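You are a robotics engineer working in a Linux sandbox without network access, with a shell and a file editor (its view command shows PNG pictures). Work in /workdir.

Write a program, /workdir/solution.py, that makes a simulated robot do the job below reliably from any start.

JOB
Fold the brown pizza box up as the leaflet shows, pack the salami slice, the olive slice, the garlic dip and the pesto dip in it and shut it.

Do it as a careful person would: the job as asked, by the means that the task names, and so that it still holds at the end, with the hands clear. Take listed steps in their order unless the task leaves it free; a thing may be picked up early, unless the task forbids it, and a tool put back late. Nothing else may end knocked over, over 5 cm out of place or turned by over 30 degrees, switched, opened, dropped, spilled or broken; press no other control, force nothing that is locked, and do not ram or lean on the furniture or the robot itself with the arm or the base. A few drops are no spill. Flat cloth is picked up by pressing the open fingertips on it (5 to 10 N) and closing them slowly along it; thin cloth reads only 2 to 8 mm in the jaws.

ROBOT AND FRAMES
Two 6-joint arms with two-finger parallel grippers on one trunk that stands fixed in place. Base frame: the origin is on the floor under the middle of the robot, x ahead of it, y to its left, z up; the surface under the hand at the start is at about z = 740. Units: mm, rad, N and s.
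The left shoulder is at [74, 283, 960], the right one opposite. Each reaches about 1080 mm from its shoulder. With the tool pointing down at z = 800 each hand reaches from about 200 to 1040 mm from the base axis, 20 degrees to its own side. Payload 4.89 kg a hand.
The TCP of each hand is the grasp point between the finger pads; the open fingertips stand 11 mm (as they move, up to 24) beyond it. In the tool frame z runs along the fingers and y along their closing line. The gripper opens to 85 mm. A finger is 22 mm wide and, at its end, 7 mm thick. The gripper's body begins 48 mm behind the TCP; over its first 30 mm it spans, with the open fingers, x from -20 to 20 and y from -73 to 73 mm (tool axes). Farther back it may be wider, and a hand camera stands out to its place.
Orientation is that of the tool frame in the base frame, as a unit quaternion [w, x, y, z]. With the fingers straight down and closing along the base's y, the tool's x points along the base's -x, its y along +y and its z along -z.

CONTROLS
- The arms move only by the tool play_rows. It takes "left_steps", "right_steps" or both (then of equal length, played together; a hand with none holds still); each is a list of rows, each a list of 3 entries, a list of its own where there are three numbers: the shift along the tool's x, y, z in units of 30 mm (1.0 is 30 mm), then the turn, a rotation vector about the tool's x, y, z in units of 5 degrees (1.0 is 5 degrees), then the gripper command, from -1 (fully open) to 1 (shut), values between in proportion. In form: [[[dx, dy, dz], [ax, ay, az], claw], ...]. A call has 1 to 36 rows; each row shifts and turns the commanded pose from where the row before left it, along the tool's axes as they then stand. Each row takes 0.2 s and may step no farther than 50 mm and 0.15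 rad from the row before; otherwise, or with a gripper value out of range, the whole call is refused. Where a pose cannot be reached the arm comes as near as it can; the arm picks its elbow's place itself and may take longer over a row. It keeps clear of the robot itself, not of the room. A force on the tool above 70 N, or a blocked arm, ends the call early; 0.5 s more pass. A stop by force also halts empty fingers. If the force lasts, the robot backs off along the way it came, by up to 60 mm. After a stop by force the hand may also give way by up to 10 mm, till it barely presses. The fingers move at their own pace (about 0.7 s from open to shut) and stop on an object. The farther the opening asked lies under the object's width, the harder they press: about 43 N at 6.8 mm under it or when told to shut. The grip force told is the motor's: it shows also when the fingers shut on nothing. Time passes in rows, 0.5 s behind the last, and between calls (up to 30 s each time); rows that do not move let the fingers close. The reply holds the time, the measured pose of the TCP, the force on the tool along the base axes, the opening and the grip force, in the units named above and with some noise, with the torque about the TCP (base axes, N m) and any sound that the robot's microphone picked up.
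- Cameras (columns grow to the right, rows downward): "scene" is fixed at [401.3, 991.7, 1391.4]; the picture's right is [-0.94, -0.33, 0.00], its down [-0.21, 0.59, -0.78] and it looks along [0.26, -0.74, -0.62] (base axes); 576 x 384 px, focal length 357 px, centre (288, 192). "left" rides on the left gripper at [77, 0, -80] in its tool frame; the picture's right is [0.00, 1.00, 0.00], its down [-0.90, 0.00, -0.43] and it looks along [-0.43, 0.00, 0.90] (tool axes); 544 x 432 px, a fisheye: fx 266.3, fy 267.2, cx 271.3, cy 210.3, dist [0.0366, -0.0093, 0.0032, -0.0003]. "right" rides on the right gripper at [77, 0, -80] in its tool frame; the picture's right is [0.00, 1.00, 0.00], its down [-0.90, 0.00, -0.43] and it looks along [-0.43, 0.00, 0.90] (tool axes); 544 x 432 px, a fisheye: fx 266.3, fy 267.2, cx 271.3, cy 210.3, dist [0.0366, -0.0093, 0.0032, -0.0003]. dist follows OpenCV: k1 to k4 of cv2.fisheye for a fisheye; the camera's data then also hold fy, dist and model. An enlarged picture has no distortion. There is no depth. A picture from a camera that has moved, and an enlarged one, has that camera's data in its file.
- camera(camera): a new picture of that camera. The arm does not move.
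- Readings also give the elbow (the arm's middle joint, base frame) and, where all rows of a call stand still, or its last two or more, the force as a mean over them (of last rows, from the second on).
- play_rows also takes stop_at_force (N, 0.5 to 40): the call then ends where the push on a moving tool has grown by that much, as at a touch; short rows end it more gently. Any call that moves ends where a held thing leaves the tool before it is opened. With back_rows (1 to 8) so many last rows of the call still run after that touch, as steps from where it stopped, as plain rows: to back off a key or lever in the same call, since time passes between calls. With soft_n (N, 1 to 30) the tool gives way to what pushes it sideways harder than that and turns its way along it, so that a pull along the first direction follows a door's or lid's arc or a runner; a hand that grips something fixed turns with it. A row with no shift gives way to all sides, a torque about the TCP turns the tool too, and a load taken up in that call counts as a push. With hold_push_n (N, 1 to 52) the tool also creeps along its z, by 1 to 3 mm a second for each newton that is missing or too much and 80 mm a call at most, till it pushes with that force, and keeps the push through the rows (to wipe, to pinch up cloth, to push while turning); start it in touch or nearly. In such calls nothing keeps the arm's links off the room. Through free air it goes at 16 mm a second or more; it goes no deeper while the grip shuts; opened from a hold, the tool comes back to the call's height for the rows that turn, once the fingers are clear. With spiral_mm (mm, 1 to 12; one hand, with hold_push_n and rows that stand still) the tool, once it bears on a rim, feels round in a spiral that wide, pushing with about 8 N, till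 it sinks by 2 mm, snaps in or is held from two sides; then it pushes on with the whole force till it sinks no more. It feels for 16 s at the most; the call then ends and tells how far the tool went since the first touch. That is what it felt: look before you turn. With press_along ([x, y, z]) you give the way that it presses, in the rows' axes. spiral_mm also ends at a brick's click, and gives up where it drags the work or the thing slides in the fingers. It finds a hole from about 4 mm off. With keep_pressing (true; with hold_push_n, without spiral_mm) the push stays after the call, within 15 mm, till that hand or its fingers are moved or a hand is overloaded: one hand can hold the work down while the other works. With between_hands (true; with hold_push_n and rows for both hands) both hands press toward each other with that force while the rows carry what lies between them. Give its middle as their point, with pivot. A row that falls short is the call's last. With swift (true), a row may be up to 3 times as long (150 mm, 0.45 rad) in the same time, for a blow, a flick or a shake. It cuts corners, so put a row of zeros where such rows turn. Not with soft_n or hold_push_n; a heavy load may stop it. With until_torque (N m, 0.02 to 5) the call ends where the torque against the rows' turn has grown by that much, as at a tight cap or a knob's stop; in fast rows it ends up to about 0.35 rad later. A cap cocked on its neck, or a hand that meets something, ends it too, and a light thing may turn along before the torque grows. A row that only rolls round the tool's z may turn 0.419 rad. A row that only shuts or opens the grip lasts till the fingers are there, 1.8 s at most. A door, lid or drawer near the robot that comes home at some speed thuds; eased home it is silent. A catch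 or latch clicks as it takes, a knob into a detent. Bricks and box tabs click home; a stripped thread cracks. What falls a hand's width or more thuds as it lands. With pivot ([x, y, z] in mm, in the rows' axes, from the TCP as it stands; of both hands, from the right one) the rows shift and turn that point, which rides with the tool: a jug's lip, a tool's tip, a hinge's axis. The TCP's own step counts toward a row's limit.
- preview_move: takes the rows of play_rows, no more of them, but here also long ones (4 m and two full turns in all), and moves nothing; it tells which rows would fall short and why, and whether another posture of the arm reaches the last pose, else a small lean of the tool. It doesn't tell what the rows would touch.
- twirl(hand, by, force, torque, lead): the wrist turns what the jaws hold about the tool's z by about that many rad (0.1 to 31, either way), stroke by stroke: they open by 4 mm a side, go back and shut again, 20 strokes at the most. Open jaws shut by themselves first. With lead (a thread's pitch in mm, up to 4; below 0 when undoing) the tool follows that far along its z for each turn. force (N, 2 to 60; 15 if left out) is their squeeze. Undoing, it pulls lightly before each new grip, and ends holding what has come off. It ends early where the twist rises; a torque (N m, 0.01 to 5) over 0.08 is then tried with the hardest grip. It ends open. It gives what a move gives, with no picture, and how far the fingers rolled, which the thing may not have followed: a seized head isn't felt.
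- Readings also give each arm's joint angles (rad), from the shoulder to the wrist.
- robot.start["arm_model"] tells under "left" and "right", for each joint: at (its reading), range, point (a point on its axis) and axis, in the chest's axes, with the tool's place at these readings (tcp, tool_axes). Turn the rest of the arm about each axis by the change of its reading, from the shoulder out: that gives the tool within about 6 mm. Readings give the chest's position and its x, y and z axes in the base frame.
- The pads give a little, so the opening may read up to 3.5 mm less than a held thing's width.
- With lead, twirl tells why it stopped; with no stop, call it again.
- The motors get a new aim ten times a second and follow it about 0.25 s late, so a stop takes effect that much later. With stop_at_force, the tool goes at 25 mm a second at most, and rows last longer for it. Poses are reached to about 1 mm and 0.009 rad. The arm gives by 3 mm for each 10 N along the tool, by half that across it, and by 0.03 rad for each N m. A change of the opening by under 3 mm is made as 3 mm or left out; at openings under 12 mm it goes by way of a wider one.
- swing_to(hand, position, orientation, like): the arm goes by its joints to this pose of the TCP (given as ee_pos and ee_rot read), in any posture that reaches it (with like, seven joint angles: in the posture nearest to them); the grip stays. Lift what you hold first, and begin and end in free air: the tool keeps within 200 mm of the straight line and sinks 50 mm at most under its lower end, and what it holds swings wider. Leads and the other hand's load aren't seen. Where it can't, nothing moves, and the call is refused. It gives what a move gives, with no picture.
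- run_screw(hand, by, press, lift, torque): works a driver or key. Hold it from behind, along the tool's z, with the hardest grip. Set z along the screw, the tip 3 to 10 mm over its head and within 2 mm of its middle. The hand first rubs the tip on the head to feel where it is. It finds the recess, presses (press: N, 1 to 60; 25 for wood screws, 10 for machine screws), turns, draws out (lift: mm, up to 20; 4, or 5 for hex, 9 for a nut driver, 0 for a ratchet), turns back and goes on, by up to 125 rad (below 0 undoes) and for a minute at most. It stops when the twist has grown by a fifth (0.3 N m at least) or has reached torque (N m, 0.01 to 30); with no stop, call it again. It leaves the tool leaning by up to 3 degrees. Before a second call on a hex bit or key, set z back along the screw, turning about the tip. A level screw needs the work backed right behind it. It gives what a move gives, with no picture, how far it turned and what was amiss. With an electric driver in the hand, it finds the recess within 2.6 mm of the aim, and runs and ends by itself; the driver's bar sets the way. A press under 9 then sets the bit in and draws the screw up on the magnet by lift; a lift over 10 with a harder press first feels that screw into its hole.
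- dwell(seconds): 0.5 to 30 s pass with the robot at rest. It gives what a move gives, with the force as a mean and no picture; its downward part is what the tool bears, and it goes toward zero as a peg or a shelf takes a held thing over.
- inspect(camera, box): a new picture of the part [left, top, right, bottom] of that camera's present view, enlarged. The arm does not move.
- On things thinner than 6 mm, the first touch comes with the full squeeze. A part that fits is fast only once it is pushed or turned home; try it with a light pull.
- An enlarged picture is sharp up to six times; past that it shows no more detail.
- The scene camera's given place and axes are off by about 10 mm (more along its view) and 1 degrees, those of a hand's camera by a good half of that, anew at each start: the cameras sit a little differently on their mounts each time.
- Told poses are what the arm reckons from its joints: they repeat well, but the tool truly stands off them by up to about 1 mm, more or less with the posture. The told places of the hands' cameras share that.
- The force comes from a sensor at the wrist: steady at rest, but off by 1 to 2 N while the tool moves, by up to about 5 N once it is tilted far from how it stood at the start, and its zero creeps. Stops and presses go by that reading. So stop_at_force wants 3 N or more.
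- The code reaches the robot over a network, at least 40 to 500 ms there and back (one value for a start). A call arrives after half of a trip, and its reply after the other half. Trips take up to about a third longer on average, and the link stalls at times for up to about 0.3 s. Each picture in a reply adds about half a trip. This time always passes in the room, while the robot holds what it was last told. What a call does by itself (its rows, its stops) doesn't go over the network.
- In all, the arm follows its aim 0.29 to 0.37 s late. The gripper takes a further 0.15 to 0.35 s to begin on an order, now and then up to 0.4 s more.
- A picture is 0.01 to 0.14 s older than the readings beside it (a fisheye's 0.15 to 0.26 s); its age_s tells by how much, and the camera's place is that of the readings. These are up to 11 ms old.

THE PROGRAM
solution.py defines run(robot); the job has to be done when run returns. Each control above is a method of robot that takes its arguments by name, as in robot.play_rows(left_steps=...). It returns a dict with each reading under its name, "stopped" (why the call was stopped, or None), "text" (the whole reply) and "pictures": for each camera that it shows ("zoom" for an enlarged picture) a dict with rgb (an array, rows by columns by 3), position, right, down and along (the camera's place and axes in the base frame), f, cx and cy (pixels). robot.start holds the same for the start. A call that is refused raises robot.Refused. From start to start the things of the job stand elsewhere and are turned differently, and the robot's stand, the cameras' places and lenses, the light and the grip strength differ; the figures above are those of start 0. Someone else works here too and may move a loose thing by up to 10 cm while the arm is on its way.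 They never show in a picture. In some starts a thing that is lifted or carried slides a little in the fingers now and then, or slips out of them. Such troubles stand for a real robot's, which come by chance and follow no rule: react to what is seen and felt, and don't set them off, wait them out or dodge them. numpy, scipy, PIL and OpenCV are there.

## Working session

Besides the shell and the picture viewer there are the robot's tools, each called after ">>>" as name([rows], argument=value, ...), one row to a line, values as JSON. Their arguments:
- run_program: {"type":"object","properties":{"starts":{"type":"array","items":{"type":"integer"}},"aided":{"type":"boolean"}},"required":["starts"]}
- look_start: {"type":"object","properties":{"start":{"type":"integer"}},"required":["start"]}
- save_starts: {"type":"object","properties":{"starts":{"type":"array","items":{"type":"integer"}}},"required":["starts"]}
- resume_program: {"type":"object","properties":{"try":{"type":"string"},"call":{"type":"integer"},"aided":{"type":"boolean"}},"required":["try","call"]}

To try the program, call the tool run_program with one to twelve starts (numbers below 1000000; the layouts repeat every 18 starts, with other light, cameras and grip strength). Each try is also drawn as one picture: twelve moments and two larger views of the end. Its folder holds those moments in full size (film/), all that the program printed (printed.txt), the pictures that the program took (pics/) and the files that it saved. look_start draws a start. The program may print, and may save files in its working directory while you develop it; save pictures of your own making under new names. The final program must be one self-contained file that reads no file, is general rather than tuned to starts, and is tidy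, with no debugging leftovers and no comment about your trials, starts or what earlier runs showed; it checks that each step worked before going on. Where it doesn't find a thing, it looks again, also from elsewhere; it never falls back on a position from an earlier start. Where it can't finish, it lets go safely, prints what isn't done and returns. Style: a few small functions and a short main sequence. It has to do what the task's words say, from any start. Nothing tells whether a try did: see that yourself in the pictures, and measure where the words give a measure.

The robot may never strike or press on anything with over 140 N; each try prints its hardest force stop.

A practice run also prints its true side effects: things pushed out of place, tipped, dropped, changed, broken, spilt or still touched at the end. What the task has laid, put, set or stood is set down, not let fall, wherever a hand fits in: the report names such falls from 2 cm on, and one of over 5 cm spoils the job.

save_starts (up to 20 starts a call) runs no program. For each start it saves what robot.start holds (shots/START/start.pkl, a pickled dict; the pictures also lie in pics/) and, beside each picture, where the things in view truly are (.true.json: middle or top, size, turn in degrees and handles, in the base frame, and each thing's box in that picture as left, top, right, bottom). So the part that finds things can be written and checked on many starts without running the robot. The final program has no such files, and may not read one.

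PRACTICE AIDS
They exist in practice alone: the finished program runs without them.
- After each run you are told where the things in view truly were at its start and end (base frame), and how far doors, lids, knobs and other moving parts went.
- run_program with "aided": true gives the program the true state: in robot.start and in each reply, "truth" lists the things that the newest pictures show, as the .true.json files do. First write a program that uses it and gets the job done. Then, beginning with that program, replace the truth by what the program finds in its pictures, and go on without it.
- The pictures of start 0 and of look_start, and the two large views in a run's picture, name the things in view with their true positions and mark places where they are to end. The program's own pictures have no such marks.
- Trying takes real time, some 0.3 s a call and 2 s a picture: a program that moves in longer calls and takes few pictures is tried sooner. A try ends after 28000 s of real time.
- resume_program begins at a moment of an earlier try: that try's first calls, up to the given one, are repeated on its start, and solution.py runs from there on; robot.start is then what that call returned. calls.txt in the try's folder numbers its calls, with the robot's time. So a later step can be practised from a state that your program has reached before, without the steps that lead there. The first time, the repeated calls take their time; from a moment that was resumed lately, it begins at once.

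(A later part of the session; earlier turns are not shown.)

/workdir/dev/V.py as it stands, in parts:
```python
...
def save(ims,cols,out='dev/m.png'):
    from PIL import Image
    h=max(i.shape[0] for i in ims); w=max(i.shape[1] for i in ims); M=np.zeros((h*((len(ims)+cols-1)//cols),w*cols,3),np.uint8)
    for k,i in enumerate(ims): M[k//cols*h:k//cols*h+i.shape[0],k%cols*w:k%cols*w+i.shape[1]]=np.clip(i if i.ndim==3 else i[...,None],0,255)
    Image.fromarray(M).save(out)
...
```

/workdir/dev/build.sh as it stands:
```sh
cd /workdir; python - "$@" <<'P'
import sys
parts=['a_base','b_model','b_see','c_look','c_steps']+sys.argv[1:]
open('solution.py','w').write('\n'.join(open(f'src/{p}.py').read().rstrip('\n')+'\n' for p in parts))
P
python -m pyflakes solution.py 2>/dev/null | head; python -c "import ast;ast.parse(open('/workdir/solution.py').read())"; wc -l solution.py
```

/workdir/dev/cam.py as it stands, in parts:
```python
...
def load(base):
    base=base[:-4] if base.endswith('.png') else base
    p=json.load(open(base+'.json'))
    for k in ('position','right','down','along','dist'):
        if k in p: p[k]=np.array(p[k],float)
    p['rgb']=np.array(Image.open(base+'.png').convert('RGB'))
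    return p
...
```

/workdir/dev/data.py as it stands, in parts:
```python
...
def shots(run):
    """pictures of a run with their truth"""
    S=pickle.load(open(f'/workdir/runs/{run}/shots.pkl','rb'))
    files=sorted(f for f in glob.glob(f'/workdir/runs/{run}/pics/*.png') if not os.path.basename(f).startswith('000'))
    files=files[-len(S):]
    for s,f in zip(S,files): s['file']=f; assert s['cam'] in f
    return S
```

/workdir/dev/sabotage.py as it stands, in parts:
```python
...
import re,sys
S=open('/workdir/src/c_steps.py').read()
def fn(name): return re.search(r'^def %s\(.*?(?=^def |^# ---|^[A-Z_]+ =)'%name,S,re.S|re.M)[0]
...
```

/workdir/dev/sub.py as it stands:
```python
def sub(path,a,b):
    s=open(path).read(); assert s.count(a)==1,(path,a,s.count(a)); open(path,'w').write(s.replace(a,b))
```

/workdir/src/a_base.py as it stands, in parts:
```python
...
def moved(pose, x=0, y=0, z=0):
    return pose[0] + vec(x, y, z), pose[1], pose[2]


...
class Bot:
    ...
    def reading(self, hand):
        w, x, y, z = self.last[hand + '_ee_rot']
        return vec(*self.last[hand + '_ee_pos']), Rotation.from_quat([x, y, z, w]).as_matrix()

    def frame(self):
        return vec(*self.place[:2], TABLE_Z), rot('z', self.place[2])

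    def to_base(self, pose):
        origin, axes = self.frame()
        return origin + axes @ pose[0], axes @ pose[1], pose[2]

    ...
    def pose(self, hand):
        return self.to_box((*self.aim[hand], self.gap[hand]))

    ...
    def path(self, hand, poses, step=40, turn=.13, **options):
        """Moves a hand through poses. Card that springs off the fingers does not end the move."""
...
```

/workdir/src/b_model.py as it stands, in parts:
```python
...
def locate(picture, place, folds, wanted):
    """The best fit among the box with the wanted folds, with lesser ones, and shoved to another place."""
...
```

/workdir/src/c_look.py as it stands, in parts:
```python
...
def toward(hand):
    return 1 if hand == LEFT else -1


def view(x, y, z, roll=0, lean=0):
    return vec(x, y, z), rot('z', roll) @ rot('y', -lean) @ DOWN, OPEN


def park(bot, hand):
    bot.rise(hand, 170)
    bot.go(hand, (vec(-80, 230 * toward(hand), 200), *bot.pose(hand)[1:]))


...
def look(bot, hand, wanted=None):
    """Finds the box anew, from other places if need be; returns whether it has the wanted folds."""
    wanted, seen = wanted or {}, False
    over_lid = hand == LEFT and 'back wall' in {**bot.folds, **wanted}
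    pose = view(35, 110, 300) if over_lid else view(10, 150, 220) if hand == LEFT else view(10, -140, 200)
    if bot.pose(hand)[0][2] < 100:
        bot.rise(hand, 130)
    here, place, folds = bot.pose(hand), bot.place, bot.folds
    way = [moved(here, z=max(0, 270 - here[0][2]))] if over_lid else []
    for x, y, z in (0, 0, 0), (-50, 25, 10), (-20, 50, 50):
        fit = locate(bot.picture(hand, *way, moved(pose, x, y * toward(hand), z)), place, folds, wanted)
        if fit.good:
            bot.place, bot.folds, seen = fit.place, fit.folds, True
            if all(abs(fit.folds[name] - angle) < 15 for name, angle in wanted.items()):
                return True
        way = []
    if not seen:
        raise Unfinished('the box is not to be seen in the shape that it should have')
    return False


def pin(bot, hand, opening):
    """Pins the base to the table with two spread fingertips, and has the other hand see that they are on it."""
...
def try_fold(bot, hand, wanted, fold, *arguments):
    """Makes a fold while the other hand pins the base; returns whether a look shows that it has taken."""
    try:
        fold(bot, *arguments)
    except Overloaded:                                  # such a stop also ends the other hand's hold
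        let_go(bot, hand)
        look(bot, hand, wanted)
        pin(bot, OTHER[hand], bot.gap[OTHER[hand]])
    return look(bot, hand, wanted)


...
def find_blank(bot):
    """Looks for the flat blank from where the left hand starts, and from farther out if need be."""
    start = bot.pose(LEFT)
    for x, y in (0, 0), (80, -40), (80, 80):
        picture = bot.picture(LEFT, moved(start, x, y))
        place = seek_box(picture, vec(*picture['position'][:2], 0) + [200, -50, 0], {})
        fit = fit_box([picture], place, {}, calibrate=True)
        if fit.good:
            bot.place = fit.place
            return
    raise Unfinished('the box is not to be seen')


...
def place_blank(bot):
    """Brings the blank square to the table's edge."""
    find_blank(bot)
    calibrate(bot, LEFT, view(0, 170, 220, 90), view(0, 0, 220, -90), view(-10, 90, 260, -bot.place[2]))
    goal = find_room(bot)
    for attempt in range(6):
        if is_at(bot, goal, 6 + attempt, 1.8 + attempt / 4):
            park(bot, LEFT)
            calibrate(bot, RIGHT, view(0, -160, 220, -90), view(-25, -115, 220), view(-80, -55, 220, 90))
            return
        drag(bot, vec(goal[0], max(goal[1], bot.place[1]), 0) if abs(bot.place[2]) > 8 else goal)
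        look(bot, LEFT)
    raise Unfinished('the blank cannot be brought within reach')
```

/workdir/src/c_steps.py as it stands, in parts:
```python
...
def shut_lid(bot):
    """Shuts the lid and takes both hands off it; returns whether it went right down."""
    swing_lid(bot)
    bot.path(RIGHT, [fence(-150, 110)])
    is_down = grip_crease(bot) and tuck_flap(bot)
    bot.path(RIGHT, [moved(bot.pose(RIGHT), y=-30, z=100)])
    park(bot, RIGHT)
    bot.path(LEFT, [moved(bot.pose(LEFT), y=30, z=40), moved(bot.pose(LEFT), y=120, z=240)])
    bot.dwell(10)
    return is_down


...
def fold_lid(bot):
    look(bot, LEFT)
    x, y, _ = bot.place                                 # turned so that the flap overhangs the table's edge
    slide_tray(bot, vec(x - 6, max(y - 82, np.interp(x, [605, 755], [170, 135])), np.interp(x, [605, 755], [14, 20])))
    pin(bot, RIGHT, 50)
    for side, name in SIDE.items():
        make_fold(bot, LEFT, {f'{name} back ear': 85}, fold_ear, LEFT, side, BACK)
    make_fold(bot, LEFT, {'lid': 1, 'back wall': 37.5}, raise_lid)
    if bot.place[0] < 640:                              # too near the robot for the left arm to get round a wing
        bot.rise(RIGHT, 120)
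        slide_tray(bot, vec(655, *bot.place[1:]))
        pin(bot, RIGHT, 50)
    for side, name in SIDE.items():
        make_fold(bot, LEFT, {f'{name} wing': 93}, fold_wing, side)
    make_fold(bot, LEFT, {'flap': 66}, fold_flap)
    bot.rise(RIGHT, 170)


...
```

```bash
cd /workdir && tail -22 runs/098_start179/log.txt | cut -c1-330; python - <<'P'
from PIL import Image
a=Image.open('runs/100_start179/pics/497_scene.png'); b=Image.open('runs/100_start179/pics/499_left.png'); c=Image.open('runs/098_start179/film/11_1142s.png')
print(a.size,b.size,c.size)
W=Image.new('RGB',(a.width*2+b.width,max(a.height*2,b.height)))
W.paste(a.resize((a.width*2,a.height*2)),(0,0)); W.paste(b,(a.width*2,0)); c.thumbnail((544,336)); W.paste(c,(a.width*2,432)); W.save('dev/m.png')
P
```

```text
428 swing_lid l (0.1 88.3 67.5) d (0.1 1.4 0.4) F (1.0 4.0 1.2) op 60.8 1.4 | (0.3 -2.9 0.7) 
429 shut_lid r (-0.1 -170.5 122.7) d (-0.1 -0.4 -0.1) F (0.2 1.0 0.2) op 49.6 0.0 | (0.8 -0.0 2.0) 
430 grip_crease r (-0.2 -80.0 186.9) d (-0.2 -0.1 -0.9) F (0.4 0.3 0.6) op 49.6 0.1 | (0.0 -0.6 2.1) 
431 grip_crease r (-0.3 -75.1 127.0) d (-0.3 -0.6 -0.5) F (0.0 0.5 0.5) op 49.6 0.4 | (0.4 -1.1 1.0) 
432 tuck_flap r (-0.4 -96.0 81.1) d (-0.4 -0.3 1.4) F (1.7 2.2 4.9) op 20.8 0.1 | (0.6 -0.8 0.3) 
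433 tuck_flap r (-0.1 -65.1 107.6) d (-0.1 -1.8 -0.4) F (0.5 0.1 0.5) op 0.0 27.8 | (1.8 -0.9 0.0) 
434 tuck_flap r (0.2 -64.1 76.6) d (0.2 -0.7 -0.4) F (0.2 0.5 1.8) op 0.0 27.1 | (1.3 -0.8 -0.1) 
435 shut_lid r (-0.2 -94.1 176.8) d (-0.2 -0.7 -0.2) F (0.2 0.7 0.4) op 0.0 27.1 | (1.1 -0.8 0.3) 
436 park r (-0.3 -93.9 216.3) d (-0.3 -0.5 -0.7) F (0.6 0.4 -0.1) op 0.0 27.4 | (1.2 -1.3 0.1) 
437 park r (-0.4 -93.6 216.5) d (-0.1 0.2 0.2) F (0.5 0.7 0.4) op 0.0 27.1 | (1.0 -1.3 0.4) 
438 park r (-78.7 -229.1 200.4) d (1.3 0.9 0.4) F (0.3 0.3 0.8) op 0.0 28.0 | (0.6 -1.1 0.3) 
439 shut_lid l (-0.7 207.7 307.1) d (-0.7 0.8 0.0) F (0.1 -1.2 0.1) op 60.5 0.1 | (0.3 0.6 0.8) 
440 dwell (0.7 -1.3 0.1) (0.2 0.8 0.9)
441 look r (6.0 -143.7 199.4) d (0.0 0.0 0.0) F (0.0 0.0 -0.7) op 85.1 0.1 | (0.7 -1.4 -0.3) the right wrist leant on something, up to 98 N stops so far: 1 stopped in row 6 (right hand): the arm was blocked; the commanded pose is now the measured one
442 set_jaws l (0.1 207.8 306.7) d (0.4 -0.4 -0.4) F (0.4 -1.2 -0.3) op 76.5 0.1 | (0.3 0.0 -0.4) the right wrist leant on something, up to 38 N hardest press of base, trunk or arm so far: 38 N stops so far: 1
443 dwell (0.4 -1.5 -0.4) (0.3 0.0 -0.3)
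444 let_go l (-0.6 234.1 336.7) d (-0.2 -0.5 -0.5) F (0.7 -2.6 -0.2) op 76.5 0.0 | (0.1 0.2 -0.3) the right wrist leant on something, up to 40 N hardest press of base, trunk or arm so far: 40 N stops so far: 1
445 let_go l (-0.1 234.2 377.2) d (0.3 -0.4 0.0) F (0.7 -1.4 0.2) op 76.5 0.1 | (0.2 0.0 -0.4) the right wrist leant on something, up to 42 N hardest press of base, trunk or arm so far: 41 N stops so far: 1
446 let_go l (-0.2 234.1 376.8) d (-0.0 -0.1 -0.4) F (0.9 -1.8 -0.4) op 76.5 0.1 | (0.2 0.0 -0.2) the right wrist leant on something, up to 37 N hardest press of base, trunk or arm so far: 41 N stops so far: 1
447 set_jaws r (5.2 -143.8 199.9) d (-0.7 -0.0 0.5) F (0.2 0.0 -0.3) op 85.1 0.0 | (0.2 -1.1 -0.2) the right wrist leant on something, up to 37 N hardest press of base, trunk or arm so far: 41 N stops so far: 1
448 dwell (0.4 -1.3 -0.5) (0.2 -0.1 -0.3)
449 let_go r (3.0 -142.6 199.4) d (0.0 0.0 0.0) F (0.6 0.0 -0.4) op 85.1 0.0 | (0.3 -1.2 0.4) the right wrist leant on something, up to 64 N hardest press of base, trunk or arm so far: 58 N stops so far: 2 stopped in row 1 (right hand): the arm was blocked (hand on something outside); the comm
(576, 384) (544, 432) (640, 400)
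```

View /workdir/dev/m.png

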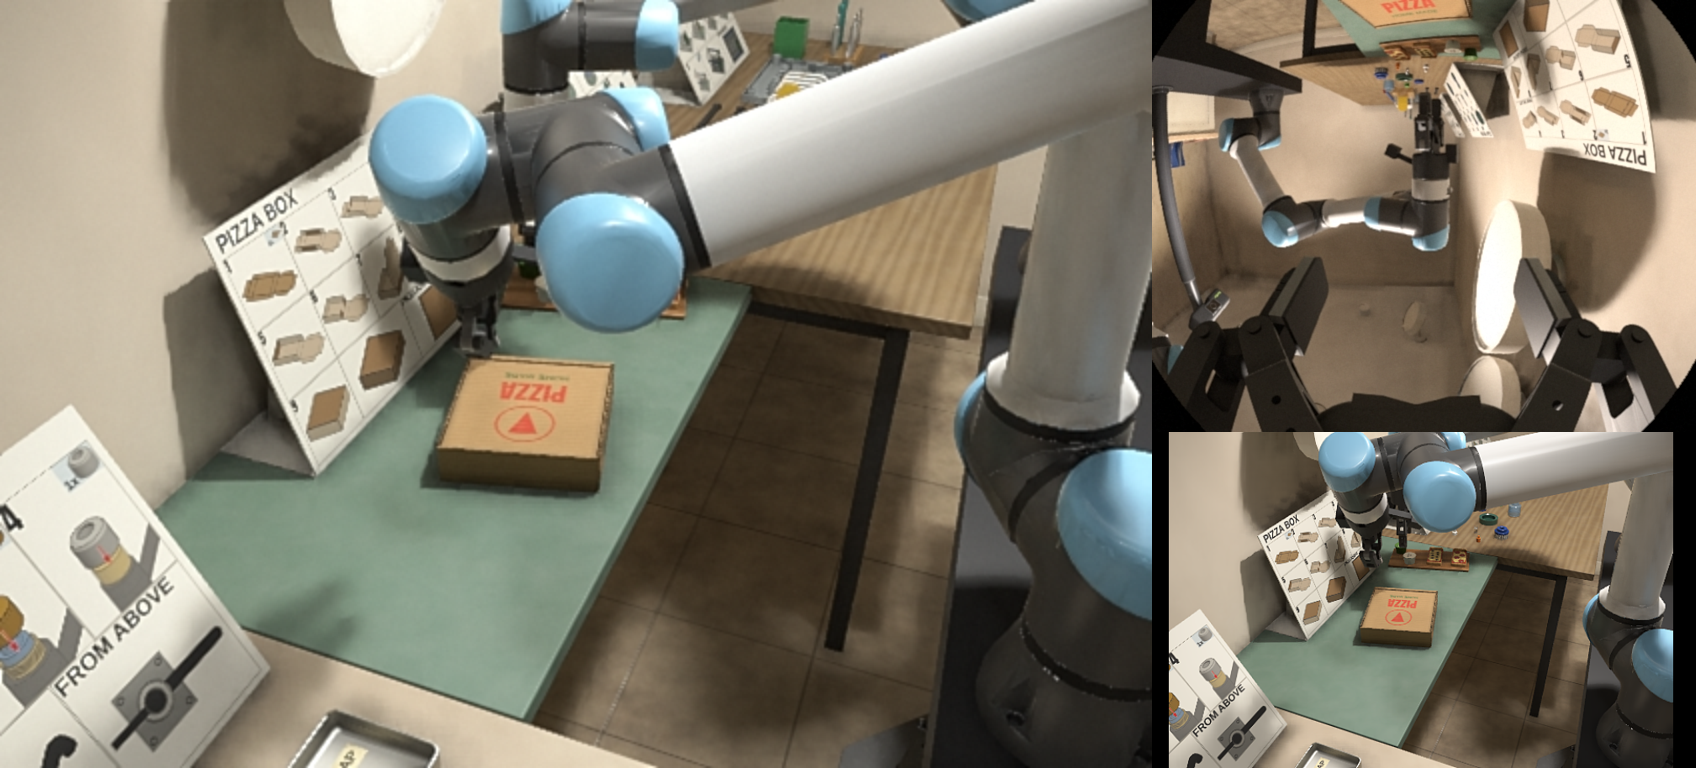

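```bash
cd /workdir && ls shots | tr '\n' ' ' | cut -c1-400; python - <<'P'
import json,glob
for s in range(18):
    names={}
    for f in glob.glob(f'shots/{s}/pics/*.true.json'):
        d=json.load(open(f))
        d=d if isinstance(d,list) else d.get('things',d)
        for t in d: names[t['name']]=t.get('centre',t.get('pivot'))
    print(s,{k:v for k,v in names.items() if 'pizza box ' not in k and ('soap' in k.lower() or 'valve' in k or 'leaf' in k or 'board' in k or 'lamp' in k)})
P
```

```text
0 1 10 1000 1001 1002 1003 1004 1005 1006 1007 1008 1009 1010 1011 1012 1013 1014 1015 1016 1017 1018 1019 1020 1021 1022 1023 1024 1025 1026 1027 1028 1029 1030 1031 1032 1033 1034 1035 1036 1037 1038 1039 1040 1041 1042 1043 1044 1045 1046 1047 1048 1049 1050 1051 1052 1053 1054 1055 1056 1057 1058 1059 11 12 13 14 15 16 17 2 3 4 5 6 7 8 9 
0 {'soap valve': [598.0, -255.0, 752.0], 'leaflet': [887.0, -440.0, 873.0]}
1 {'soap valve': [748.0, -405.0, 752.0]}
2 {'soap valve': [698.0, -405.0, 752.0]}
3 {'soap valve': [648.0, -355.0, 752.0], 'serving board': [712.0, -174.0, 745.0]}
4 {'soap valve': [648.0, -305.0, 752.0], 'serving board': [736.0, -84.0, 745.0]}
5 {'soap valve': [748.0, -405.0, 752.0], 'serving board': [855.0, -195.0, 745.0]}
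6 {}
7 {'soap valve': [698.0, -355.0, 752.0], 'serving board': [812.0, -191.0, 745.0]}
8 {'soap valve': [698.0, -305.0, 752.0]}
9 {'soap valve': [748.0, -405.0, 752.0]}
10 {'leaflet': [907.0, 246.0, 885.0], 'soap valve': [598.0, -305.0, 752.0]}
11 {'soap valve': [698.0, -355.0, 752.0]}
12 {'soap valve': [748.0, -255.0, 752.0]}
13 {'soap valve': [648.0, -305.0, 752.0]}
14 {'soap valve': [648.0, -405.0, 752.0]}
15 {'soap valve': [748.0, -405.0, 752.0]}
16 {'soap valve': [648.0, -255.0, 752.0], 'serving board': [798.0, -59.0, 745.0]}
17 {'soap valve': [598.0, -405.0, 752.0], 'serving board': [713.0, -200.0, 745.0]}
```

```bash
cd /workdir && cat > dev/lamp.py <<'P'
import pickle,glob,numpy as np,re,collections
SV={0:(598,-255),1:(748,-405),2:(698,-405),3:(648,-355),4:(648,-305),5:(748,-405),7:(698,-355),8:(698,-305),9:(748,-405),10:(598,-305),11:(698,-355),12:(748,-255),13:(648,-305),14:(648,-405),15:(748,-405),16:(648,-255),17:(598,-405)}
rows=[]
for f in sorted(glob.glob('runs/*/shots.pkl')):
    s=int(re.search(r'start(\d+)',f)[1]); L=s%18
    if L not in SV: continue
    lamp=np.array([SV[L][0]+258,SV[L][1]+456,1289.])
    try: S=pickle.load(open(f,'rb'))
    except Exception as e: continue
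    for sh in S:
        for h,(p,R) in sh.get('tcp',{}).items():
            W=p-242*R[:,2]
            rows.append((np.linalg.norm(W-lamp-[40,0,15]),f.split('/')[1],L,sh['tag'],sh['cam'],h,np.round(W-lamp)))
rows.sort(key=lambda r:r[0]); seen=collections.Counter()
for r in rows:
    k=r[2:6]; seen[k]+=1
    if seen[k]<=1 and r[0]<290: print(round(r[0]),*r[1:])
P
python dev/lamp.py | head -50
```

```text
227 055_start53 17 look right right [-151.  -12. -107.]
235 055_start34 16 calibrate left left [-151.   92.  -88.]
246 098_start181 1 look right right [-169.  -41. -107.]
246 055_start27 9 calibrate left left [-179.   45.  -88.]
249 066_start51 15 calibrate left left [-187.   17.  -86.]
250 098_start180 0 look left left [-186.  103.   -6.]
250 054_start26 8 calibrate left left [-179.   64.  -87.]
250 098_start182 2 look right right [-176.  -35. -107.]
251 054_start22 4 calibrate left left [-175.   81.  -86.]
253 091_start154 10 look right right [-152. -109. -108.]
253 055_start36 0 find_blank left left [-207.   53.    2.]
256 055_start27 9 look right right [-181.  -42. -107.]
257 066_start54 0 look right right [-153. -117. -107.]
257 054_start33 15 look right right [-182.  -41. -108.]
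259 055_start23 5 look right right [-184.  -43. -106.]
261 048_start9 9 blank left left [-175.  136.  -47.]
263 048_start9 9 survey right left [-176.  136.  -47.]
263 055_start32 14 look right right [-192.  -25. -107.]
264 066_start54 0 calibrate left left [-193.   72.  -86.]
265 055_start46 10 find_blank left left [-219.   45.  -17.]
265 092_start164 2 calibrate left left [-199.   53.  -88.]
267 055_start21 3 calibrate left left [-188.   95.  -87.]
267 091_start155 11 look right right [-181.  -87. -107.]
268 055_start46 10 look left left [-190.  136.   -7.]
269 065_start37 1 calibrate left left [-196.   79.  -87.]
269 055_start29 11 calibrate left left [-207.   34.  -86.]
269 048_start28 10 shut left left [-194.  132.   -7.]
270 048_start28 10 raised left left [-194.  134.   -6.]
271 048_start28 10 flap left left [-193.  136.   -7.]
272 048_start28 10 wing1 left left [-193.  137.   -8.]
272 055_start25 7 look right right [-188.  -83. -107.]
272 048_start28 10 full left left [-194.  138.   -7.]
273 065_start39 3 look right right [-193.  -75. -106.]
273 066_start48 12 calibrate left left [-192.  103.  -87.]
275 091_start157 13 calibrate left left [-209.   57.  -86.]
275 055_start31 13 find_blank left left [-181.  148.  -52.]
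275 048_start28 10 wing-1 left left [-198.  136.   -8.]
275 055_start46 10 calibrate left left [-214.   30.  -86.]
279 055_start23 5 calibrate left left [-202.   93.  -86.]
281 045_start1 1 v24b right right [-201.  -29. -125.]
284 043_start0 0 flap left left [-211.  131.   -6.]
284 043_start0 0 raised left left [-210.  133.   -6.]
284 098_start178 16 find_room left left [-175.  175.  -47.]
284 043_start0 0 full left left [-211.  132.   -7.]
285 043_start0 0 wing1 left left [-211.  133.   -7.]
286 048_start16 16 blank left left [-175.  178.  -47.]
286 045_start14 14 v24b right right [-209.   -8. -125.]
286 043_start0 0 wing-1 left left [-213.  132.   -7.]
286 048_start35 17 overview right right [-138. -208.  -68.]
287 048_start16 16 survey right left [-176.  178.  -47.]
```

```bash
cd /workdir && ls runs | grep -E 'start(17|35|53|107|125|143|161|179)$'; python - <<'P'
from PIL import Image
import glob
fs=[f'shots/{s}/pics/000_scene.png' for s in (17,1007,1025,1043)]+glob.glob('runs/098_start179/pics/000_scene.png')+glob.glob('runs/055_start53/pics/000_scene.png')
print(fs)
W=Image.new('RGB',(576*3,384*2))
for i,f in enumerate(fs): W.paste(Image.open(f),(576*(i%3),384*(i//3)))
W.save('dev/m.png')
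P
```

```text
045_start17
048_start35
055_start53
063_start107
069_start125
070_start125
071_start125
072_start125
073_start125
074_start125
075_start125
076_start143
091_start161
098_start179
099_start179
100_start179
['shots/17/pics/000_scene.png', 'shots/1007/pics/000_scene.png', 'shots/1025/pics/000_scene.png', 'shots/1043/pics/000_scene.png', 'runs/098_start179/pics/000_scene.png', 'runs/055_start53/pics/000_scene.png']
```

View /workdir/dev/m.png

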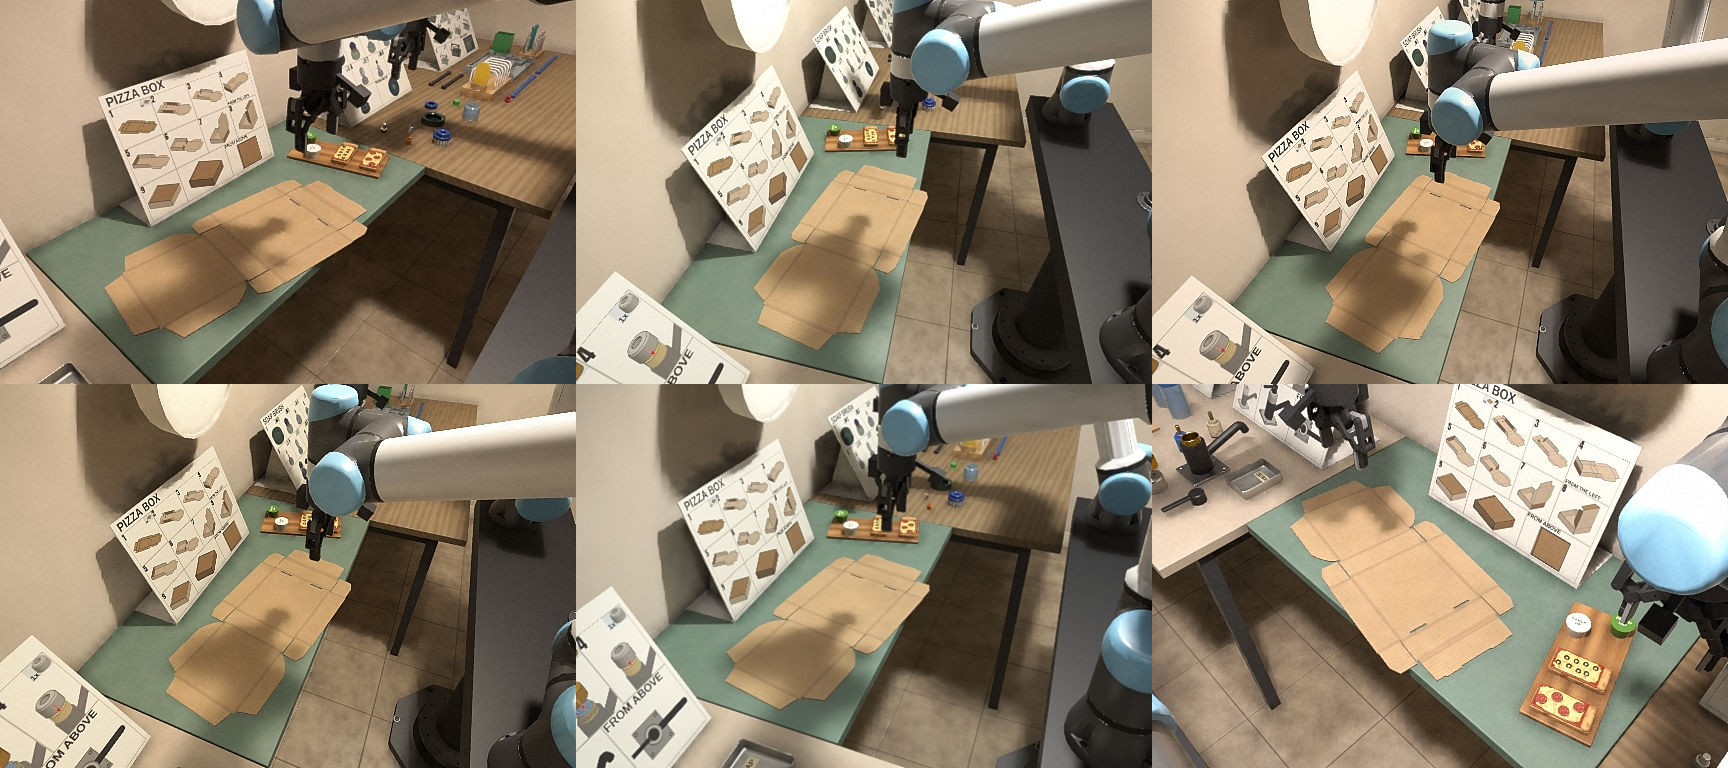

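```bash
cd /workdir && cat > src/z_p4.py <<'P'

def run(robot):
    bot = Bot(robot)
    at = lambda x, y, z: (vec(x, y, z - TABLE_Z), DOWN, OPEN)
    bot.go(LEFT, at(450, 450, 1000))
    for y, z in (30, 940), (30, 900), (30, 870), (30, 1000), (30, 1060), (-50, 940), (-110, 940), (-170, 940), (120, 940), (190, 940), (-110, 1000):
        bot.aim[RIGHT] = bot.reading(RIGHT)
        p = bot.reading(RIGHT)[0]
        bot.go(RIGHT, at(600, p[1], p[2]), at(600, y, z), at(660, y, z), slack=99)
        hit = None
        for x in range(664, 781, 4):
            try:
                bot.path(RIGHT, [at(x, y, z)])
            except Overloaded:
                pass
            t = bot.last['text']
            if 'leant' in t or bot.last['stopped']:
                hit = [l for l in t.split('\n') if 'leant' in l or 'stopped' in l]
                break
        print(y, z, np.round(bot.reading(RIGHT)[0]), hit)
P
bash dev/build.sh z_p4
```

```text
1225 solution.py
```

>>> run_program(starts=[179], aided=true)

```text
start 179: the program ran to its end; ended at 219 s after 222 calls; force stops 0; side effects: none; picture: runs/101_start179/film.png
truly, at the start (base frame, mm): brown pizza box middle [636.0, 145.0, 741.0], turned -10.0 degrees; salami slice middle [616.0, -226.0, 760.0], turned -75.0 degrees; brown pizza box inside top [636.0, 147.0, 743.0], turned -10.0 degrees; olive slice middle [696.0, -205.0, 760.0], turned -75.0 degrees; garlic dip middle [767.0, -150.0, 763.0], turned -75.0 degrees; pesto dip middle [824.0, -207.0, 763.0], turned -75.0 degrees; pump piston middle [698.0, -430.0, 754.0], turned -90.0 degrees; serving board middle [713.0, -200.0, 745.0], turned -75.0 degrees; soap valve middle [598.0, -405.0, 752.0], turned -90.0 degrees; brown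 pizza box left side middle [521.0, 166.0, 741.0], turned to 0.0 degrees (shut 90.0, open 0.0); pump spring middle [628.0, -475.0, 753.0], turned -90.0 degrees; brown pizza box left back ear middle [543.0, 286.0, 741.0], turned to 0.0 degrees (shut 90.0, open 0.0); brown pizza box back wall middle [658.0, 265.0, 741.0], turned to -0.0 degrees (shut 90.0, open 0.0); brown pizza box left front ear middle [499.0, 46.0, 741.0], turned to -0.0 degrees (shut 90.0, open 0.0); bristle head middle [528.0, -475.0, 759.0], turned -90.0 degrees; brown pizza box front wall middle [614.0, 26.0, 741.0], turned to -0.0 degrees (shut 90.0, open 0.0)
truly, at the end (base frame, mm): brown pizza box middle [636.0, 145.0, 741.0], turned -10.0 degrees; salami slice middle [616.0, -226.0, 760.0], turned -75.0 degrees; brown pizza box inside top [636.0, 147.0, 743.0], turned -10.0 degrees; olive slice middle [696.0, -205.0, 760.0], turned -75.0 degrees; garlic dip middle [767.0, -150.0, 763.0], turned -75.0 degrees; pesto dip middle [824.0, -207.0, 763.0], turned -75.0 degrees; serving board middle [713.0, -200.0, 745.0], turned -75.0 degrees; brown pizza box right front ear middle [729.0, 4.0, 741.0], turned to -0.0 degrees (shut 90.0, open 0.0); brown pizza box left lid wing middle [574.0, 402.0, 741.0], turned to 0.0 degrees (shut 90.0, open 0.0); leaflet middle [927.0, 120.0, 885.0], turned -90.0 degrees; brown pizza box left back ear middle [543.0, 286.0, 741.0], turned to 0.0 degrees (shut 90.0, open 0.0); brown pizza box inner wall middle [604.0, -30.0, 741.0], turned to 0.0 degrees (shut 90.0, open 0.0); brown pizza box wall top middle [609.0, -2.0, 741.0], turned to -0.0 degrees (shut 90.0, open 0.0); brown pizza box front wall middle [614.0, 26.0, 741.0], turned to -0.0 degrees (shut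 90.0, open 0.0); brown pizza box right side middle [751.0, 125.0, 741.0], turned to 0.0 degrees (shut 90.0, open 0.0); brown pizza box lid middle [679.0, 380.0, 741.0], turned to 0.0 degrees (shut 90.0, open 0.0)
truly, parts that move: brown pizza box left side turns from 90 (shut) to 0 (open) degrees: 0 at the start, 0 to 0 on the way, 0 at the end; brown pizza box left back ear turns from 90 (shut) to 0 (open) degrees: 0 at the start, 0 to 0 on the way, 0 at the end; brown pizza box back wall turns from 90 (shut) to 0 (open) degrees: -0 at the start, -0 to -0 on the way, -0 at the end; brown pizza box left front ear turns from 90 (shut) to 0 (open) degrees: -0 at the start, -0 to -0 on the way, -0 at the end; brown pizza box front wall turns from 90 (shut) to 0 (open) degrees: -0 at the start, -0 to -0 on the way, -0 at the end; brown pizza box left lid wing turns from 90 (shut) to 0 (open) degrees: 0 at the start, 0 to 0 on the way, 0 at the end; brown pizza box lid turns from 90 (shut) to 0 (open) degrees: 0 at the start, 0 to 0 on the way, 0 at the end; brown pizza box lid flap turns from 90 (shut) to 0 (open) degrees: 0 at the start, 0 to 0 on the way, 0 at the end
30 940 [707.  29. 940.] ['the right wrist leant on something, up to 8 N']
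30 900 [730.  30. 889.] ['the right wrist leant on something, up to 87 N', 'stopped in row 1 (right hand): the arm was blocked (hand on something outside); the commanded pose is now the measured one']
30 870 [774.  30. 867.] ['the right wrist leant on something, up to 36 N']
30 1000 [ 690.   30. 1000.] ['the right wrist leant on something, up to 22 N']
30 1060 [ 685.   30. 1059.] ['the right wrist leant on something, up to 5 N']
-50 940 [739. -49. 939.] ['the right wrist leant on something, up to 18 N']
-110 940 [ 780. -110.  940.] None
-170 940 [ 781. -170.  941.] None
120 940 [720. 120. 940.] ['the right wrist leant on something, up to 10 N']
190 940 [703. 190. 940.] ['the right forearm leant on something, up to 22 N']
-110 1000 [ 774. -111. 1000.] ['the right wrist leant on something, up to 39 N']
```

```bash
cd /workdir && cp -r src old/src_ctx12a && for f in runs/*/log.txt; do n=$(grep -c ' find_blank l' $f); [ $n -gt 1 ] && echo $f $n; done; python - <<'P'
import pickle,glob,numpy as np
SV={0:598,1:748,2:698,3:648,4:648,5:748,6:748,7:698,8:698,9:748,10:598,11:698,12:748,13:648,14:648,15:748,16:648,17:598}
r=[]
for f in glob.glob('shots/*/start.pkl'):
    s=int(f.split('/')[1]); d=pickle.load(open(f,'rb'))
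    r.append([d['left_ee_pos'][0]-SV[s%18]+98,*d['left_ee_pos'],d['right_ee_pos'][0]-SV[s%18]+98,*d['right_ee_pos']])
r=np.array(r); print(r.min(0).round(),r.max(0).round())
P
```

```text
runs/042_start0/log.txt 3
runs/042_start12/log.txt 4
runs/043_start0/log.txt 3
runs/043_start12/log.txt 4
runs/043_start15/log.txt 3
runs/043_start8/log.txt 3
runs/045_start0/log.txt 3
runs/045_start1/log.txt 3
runs/045_start10/log.txt 3
runs/045_start14/log.txt 2
runs/045_start15/log.txt 3
runs/045_start17/log.txt 4
runs/045_start3/log.txt 3
runs/045_start8/log.txt 4
runs/048_start11/log.txt 4
runs/048_start13/log.txt 4
runs/048_start16/log.txt 3
runs/048_start18/log.txt 3
runs/048_start2/log.txt 3
runs/048_start28/log.txt 3
runs/048_start35/log.txt 4
runs/048_start4/log.txt 3
runs/048_start5/log.txt 3
runs/048_start6/log.txt 6
runs/048_start7/log.txt 3
runs/048_start9/log.txt 4
[-116.  496.  126.  972. -133.  511. -472.  972.] [ 213.  713.  390. 1079.  220.  720. -123. 1082.]
```

```bash
cd /workdir && python - <<'P'
exec(open('dev/sub.py').read())
f='src/c_look.py'
sub(f,'''def park(bot, hand):''','''def clear_of_lamp(bot, pose):
    """An upright pose, drawn toward the robot so far that the wrist stays clear of the lamp over the table."""
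    too_far = max(0, bot.to_base(pose)[0][0] - bot.edge - 165)
    return moved(pose, *vec(-too_far, 0, 0) @ bot.frame()[1])


def park(bot, hand):''')
sub(f,'''        fit = locate(bot.picture(hand, *way, moved(pose, x, y * toward(hand), z)), place, folds, wanted)
''','''        picture = bot.picture(hand, *way, clear_of_lamp(bot, moved(pose, x, y * toward(hand), z)))
        fit = locate(picture, place, folds, wanted)
''')
sub(f,'''        pin(bot, OTHER[hand], bot.gap[OTHER[hand]])
''','''        pin(bot, OTHER[hand], bot.gap[OTHER[hand]])
        return False
''')
sub(f,'''and from farther out if need be."""
    start = bot.pose(LEFT)
    for x, y in (0, 0), (80, -40), (80, 80):
        picture = bot.picture(LEFT, moved(start, x, y))
''','''and from either side of that if need be."""
    start = bot.pose(LEFT)[0]
    for x, y, lean in (0, 0, 0), (40, -50, 20), (40, 80, 20):
        picture = bot.picture(LEFT, view(*start + [x, y, 0], lean=lean))
''')
sub(f,'view(0, 170, 220, 90), view(0, 0, 220, -90), view(-10, 90, 260','view(-25, 170, 220, 90), view(-25, 0, 220, -90), view(-10, 90, 260')
f='src/c_steps.py'
sub(f,'moved(bot.pose(RIGHT), y=-30, z=100)','moved(bot.pose(RIGHT), -50, -30, 100)')
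sub(f,'vec(655, *bot.place[1:])','vec(651, *bot.place[1:])')
P
bash dev/build.sh z_log; awk 'length>120' src/[abc]_*.py | head; python - <<'P'
import pickle,glob,numpy as np
print({tuple(np.round(pickle.load(open(f,'rb'))['left_ee_rot'],1)+0) for f in glob.glob('shots/*/start.pkl')})
P
```

```text
1280 solution.py
FOODS = (Food('salami slice', 50, 45.5, 9, 4.5, False, (-27, -35)), Food('olive slice', 50, 45.5, 9, 4.5, False, (-27, 38)),
SH={'left side':'LS','right side':'RS','left front ear':'LFE','right front ear':'RFE','left back ear':'LBE','right back ear':'RBE','front wall':'FW','wall top':'WT','inner wall':'IW','back wall':'BW','lid':'LID','left lid wing':'LW','right lid wing':'RW','lid flap':'FL'}
        e=' '.join(l for l in L['text'].split('\n') if not l.startswith(('time','left_','right_','chest','left joints','right joints')))
        log(f.f_code.co_name,h[0],fmt(m),'d',fmt(m-self.pose(h)[0]),'F',fmt(self.force(h)),'op',self.opening(h),'|',fmt(self.force(LEFT if h==RIGHT else RIGHT)),e[:220])
    SHOTS.append(dict(n=NCALL[0],cam=cam,tag=tag,truth=T,place=bot.place.copy(),tcp={h:bot.reading(h) for h in HANDS},op={h:bot.opening(h) for h in HANDS}))
    A=np.array([M[k] for k in M if k in T],float); P=np.array([T[k].get('pivot',T[k].get('centre'))[:2] for k in M if k in T])
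LAY=[(662,275,500),(809,128,650),(755,115,600),(716,199,550),(730,234,550),(804,150,650),(700,134,550),(743,178,600),(774,219,600),(826,96,650),(634,182,500),(745,134,600),(814,304,650),(695,210,550),(681,118,550),(813,68,650),(747,289,550),(636,145,500)]
        bot.go(RIGHT,bot.to_box((vec(bot.edge+x,bot.place[1]-330,TABLE_Z+240),rot('y',-8)@DOWN,OPEN))); shot(bot,RIGHT,'overview')
{(np.float64(0.0), np.float64(0.0), np.float64(1.0), np.float64(0.0))}
```

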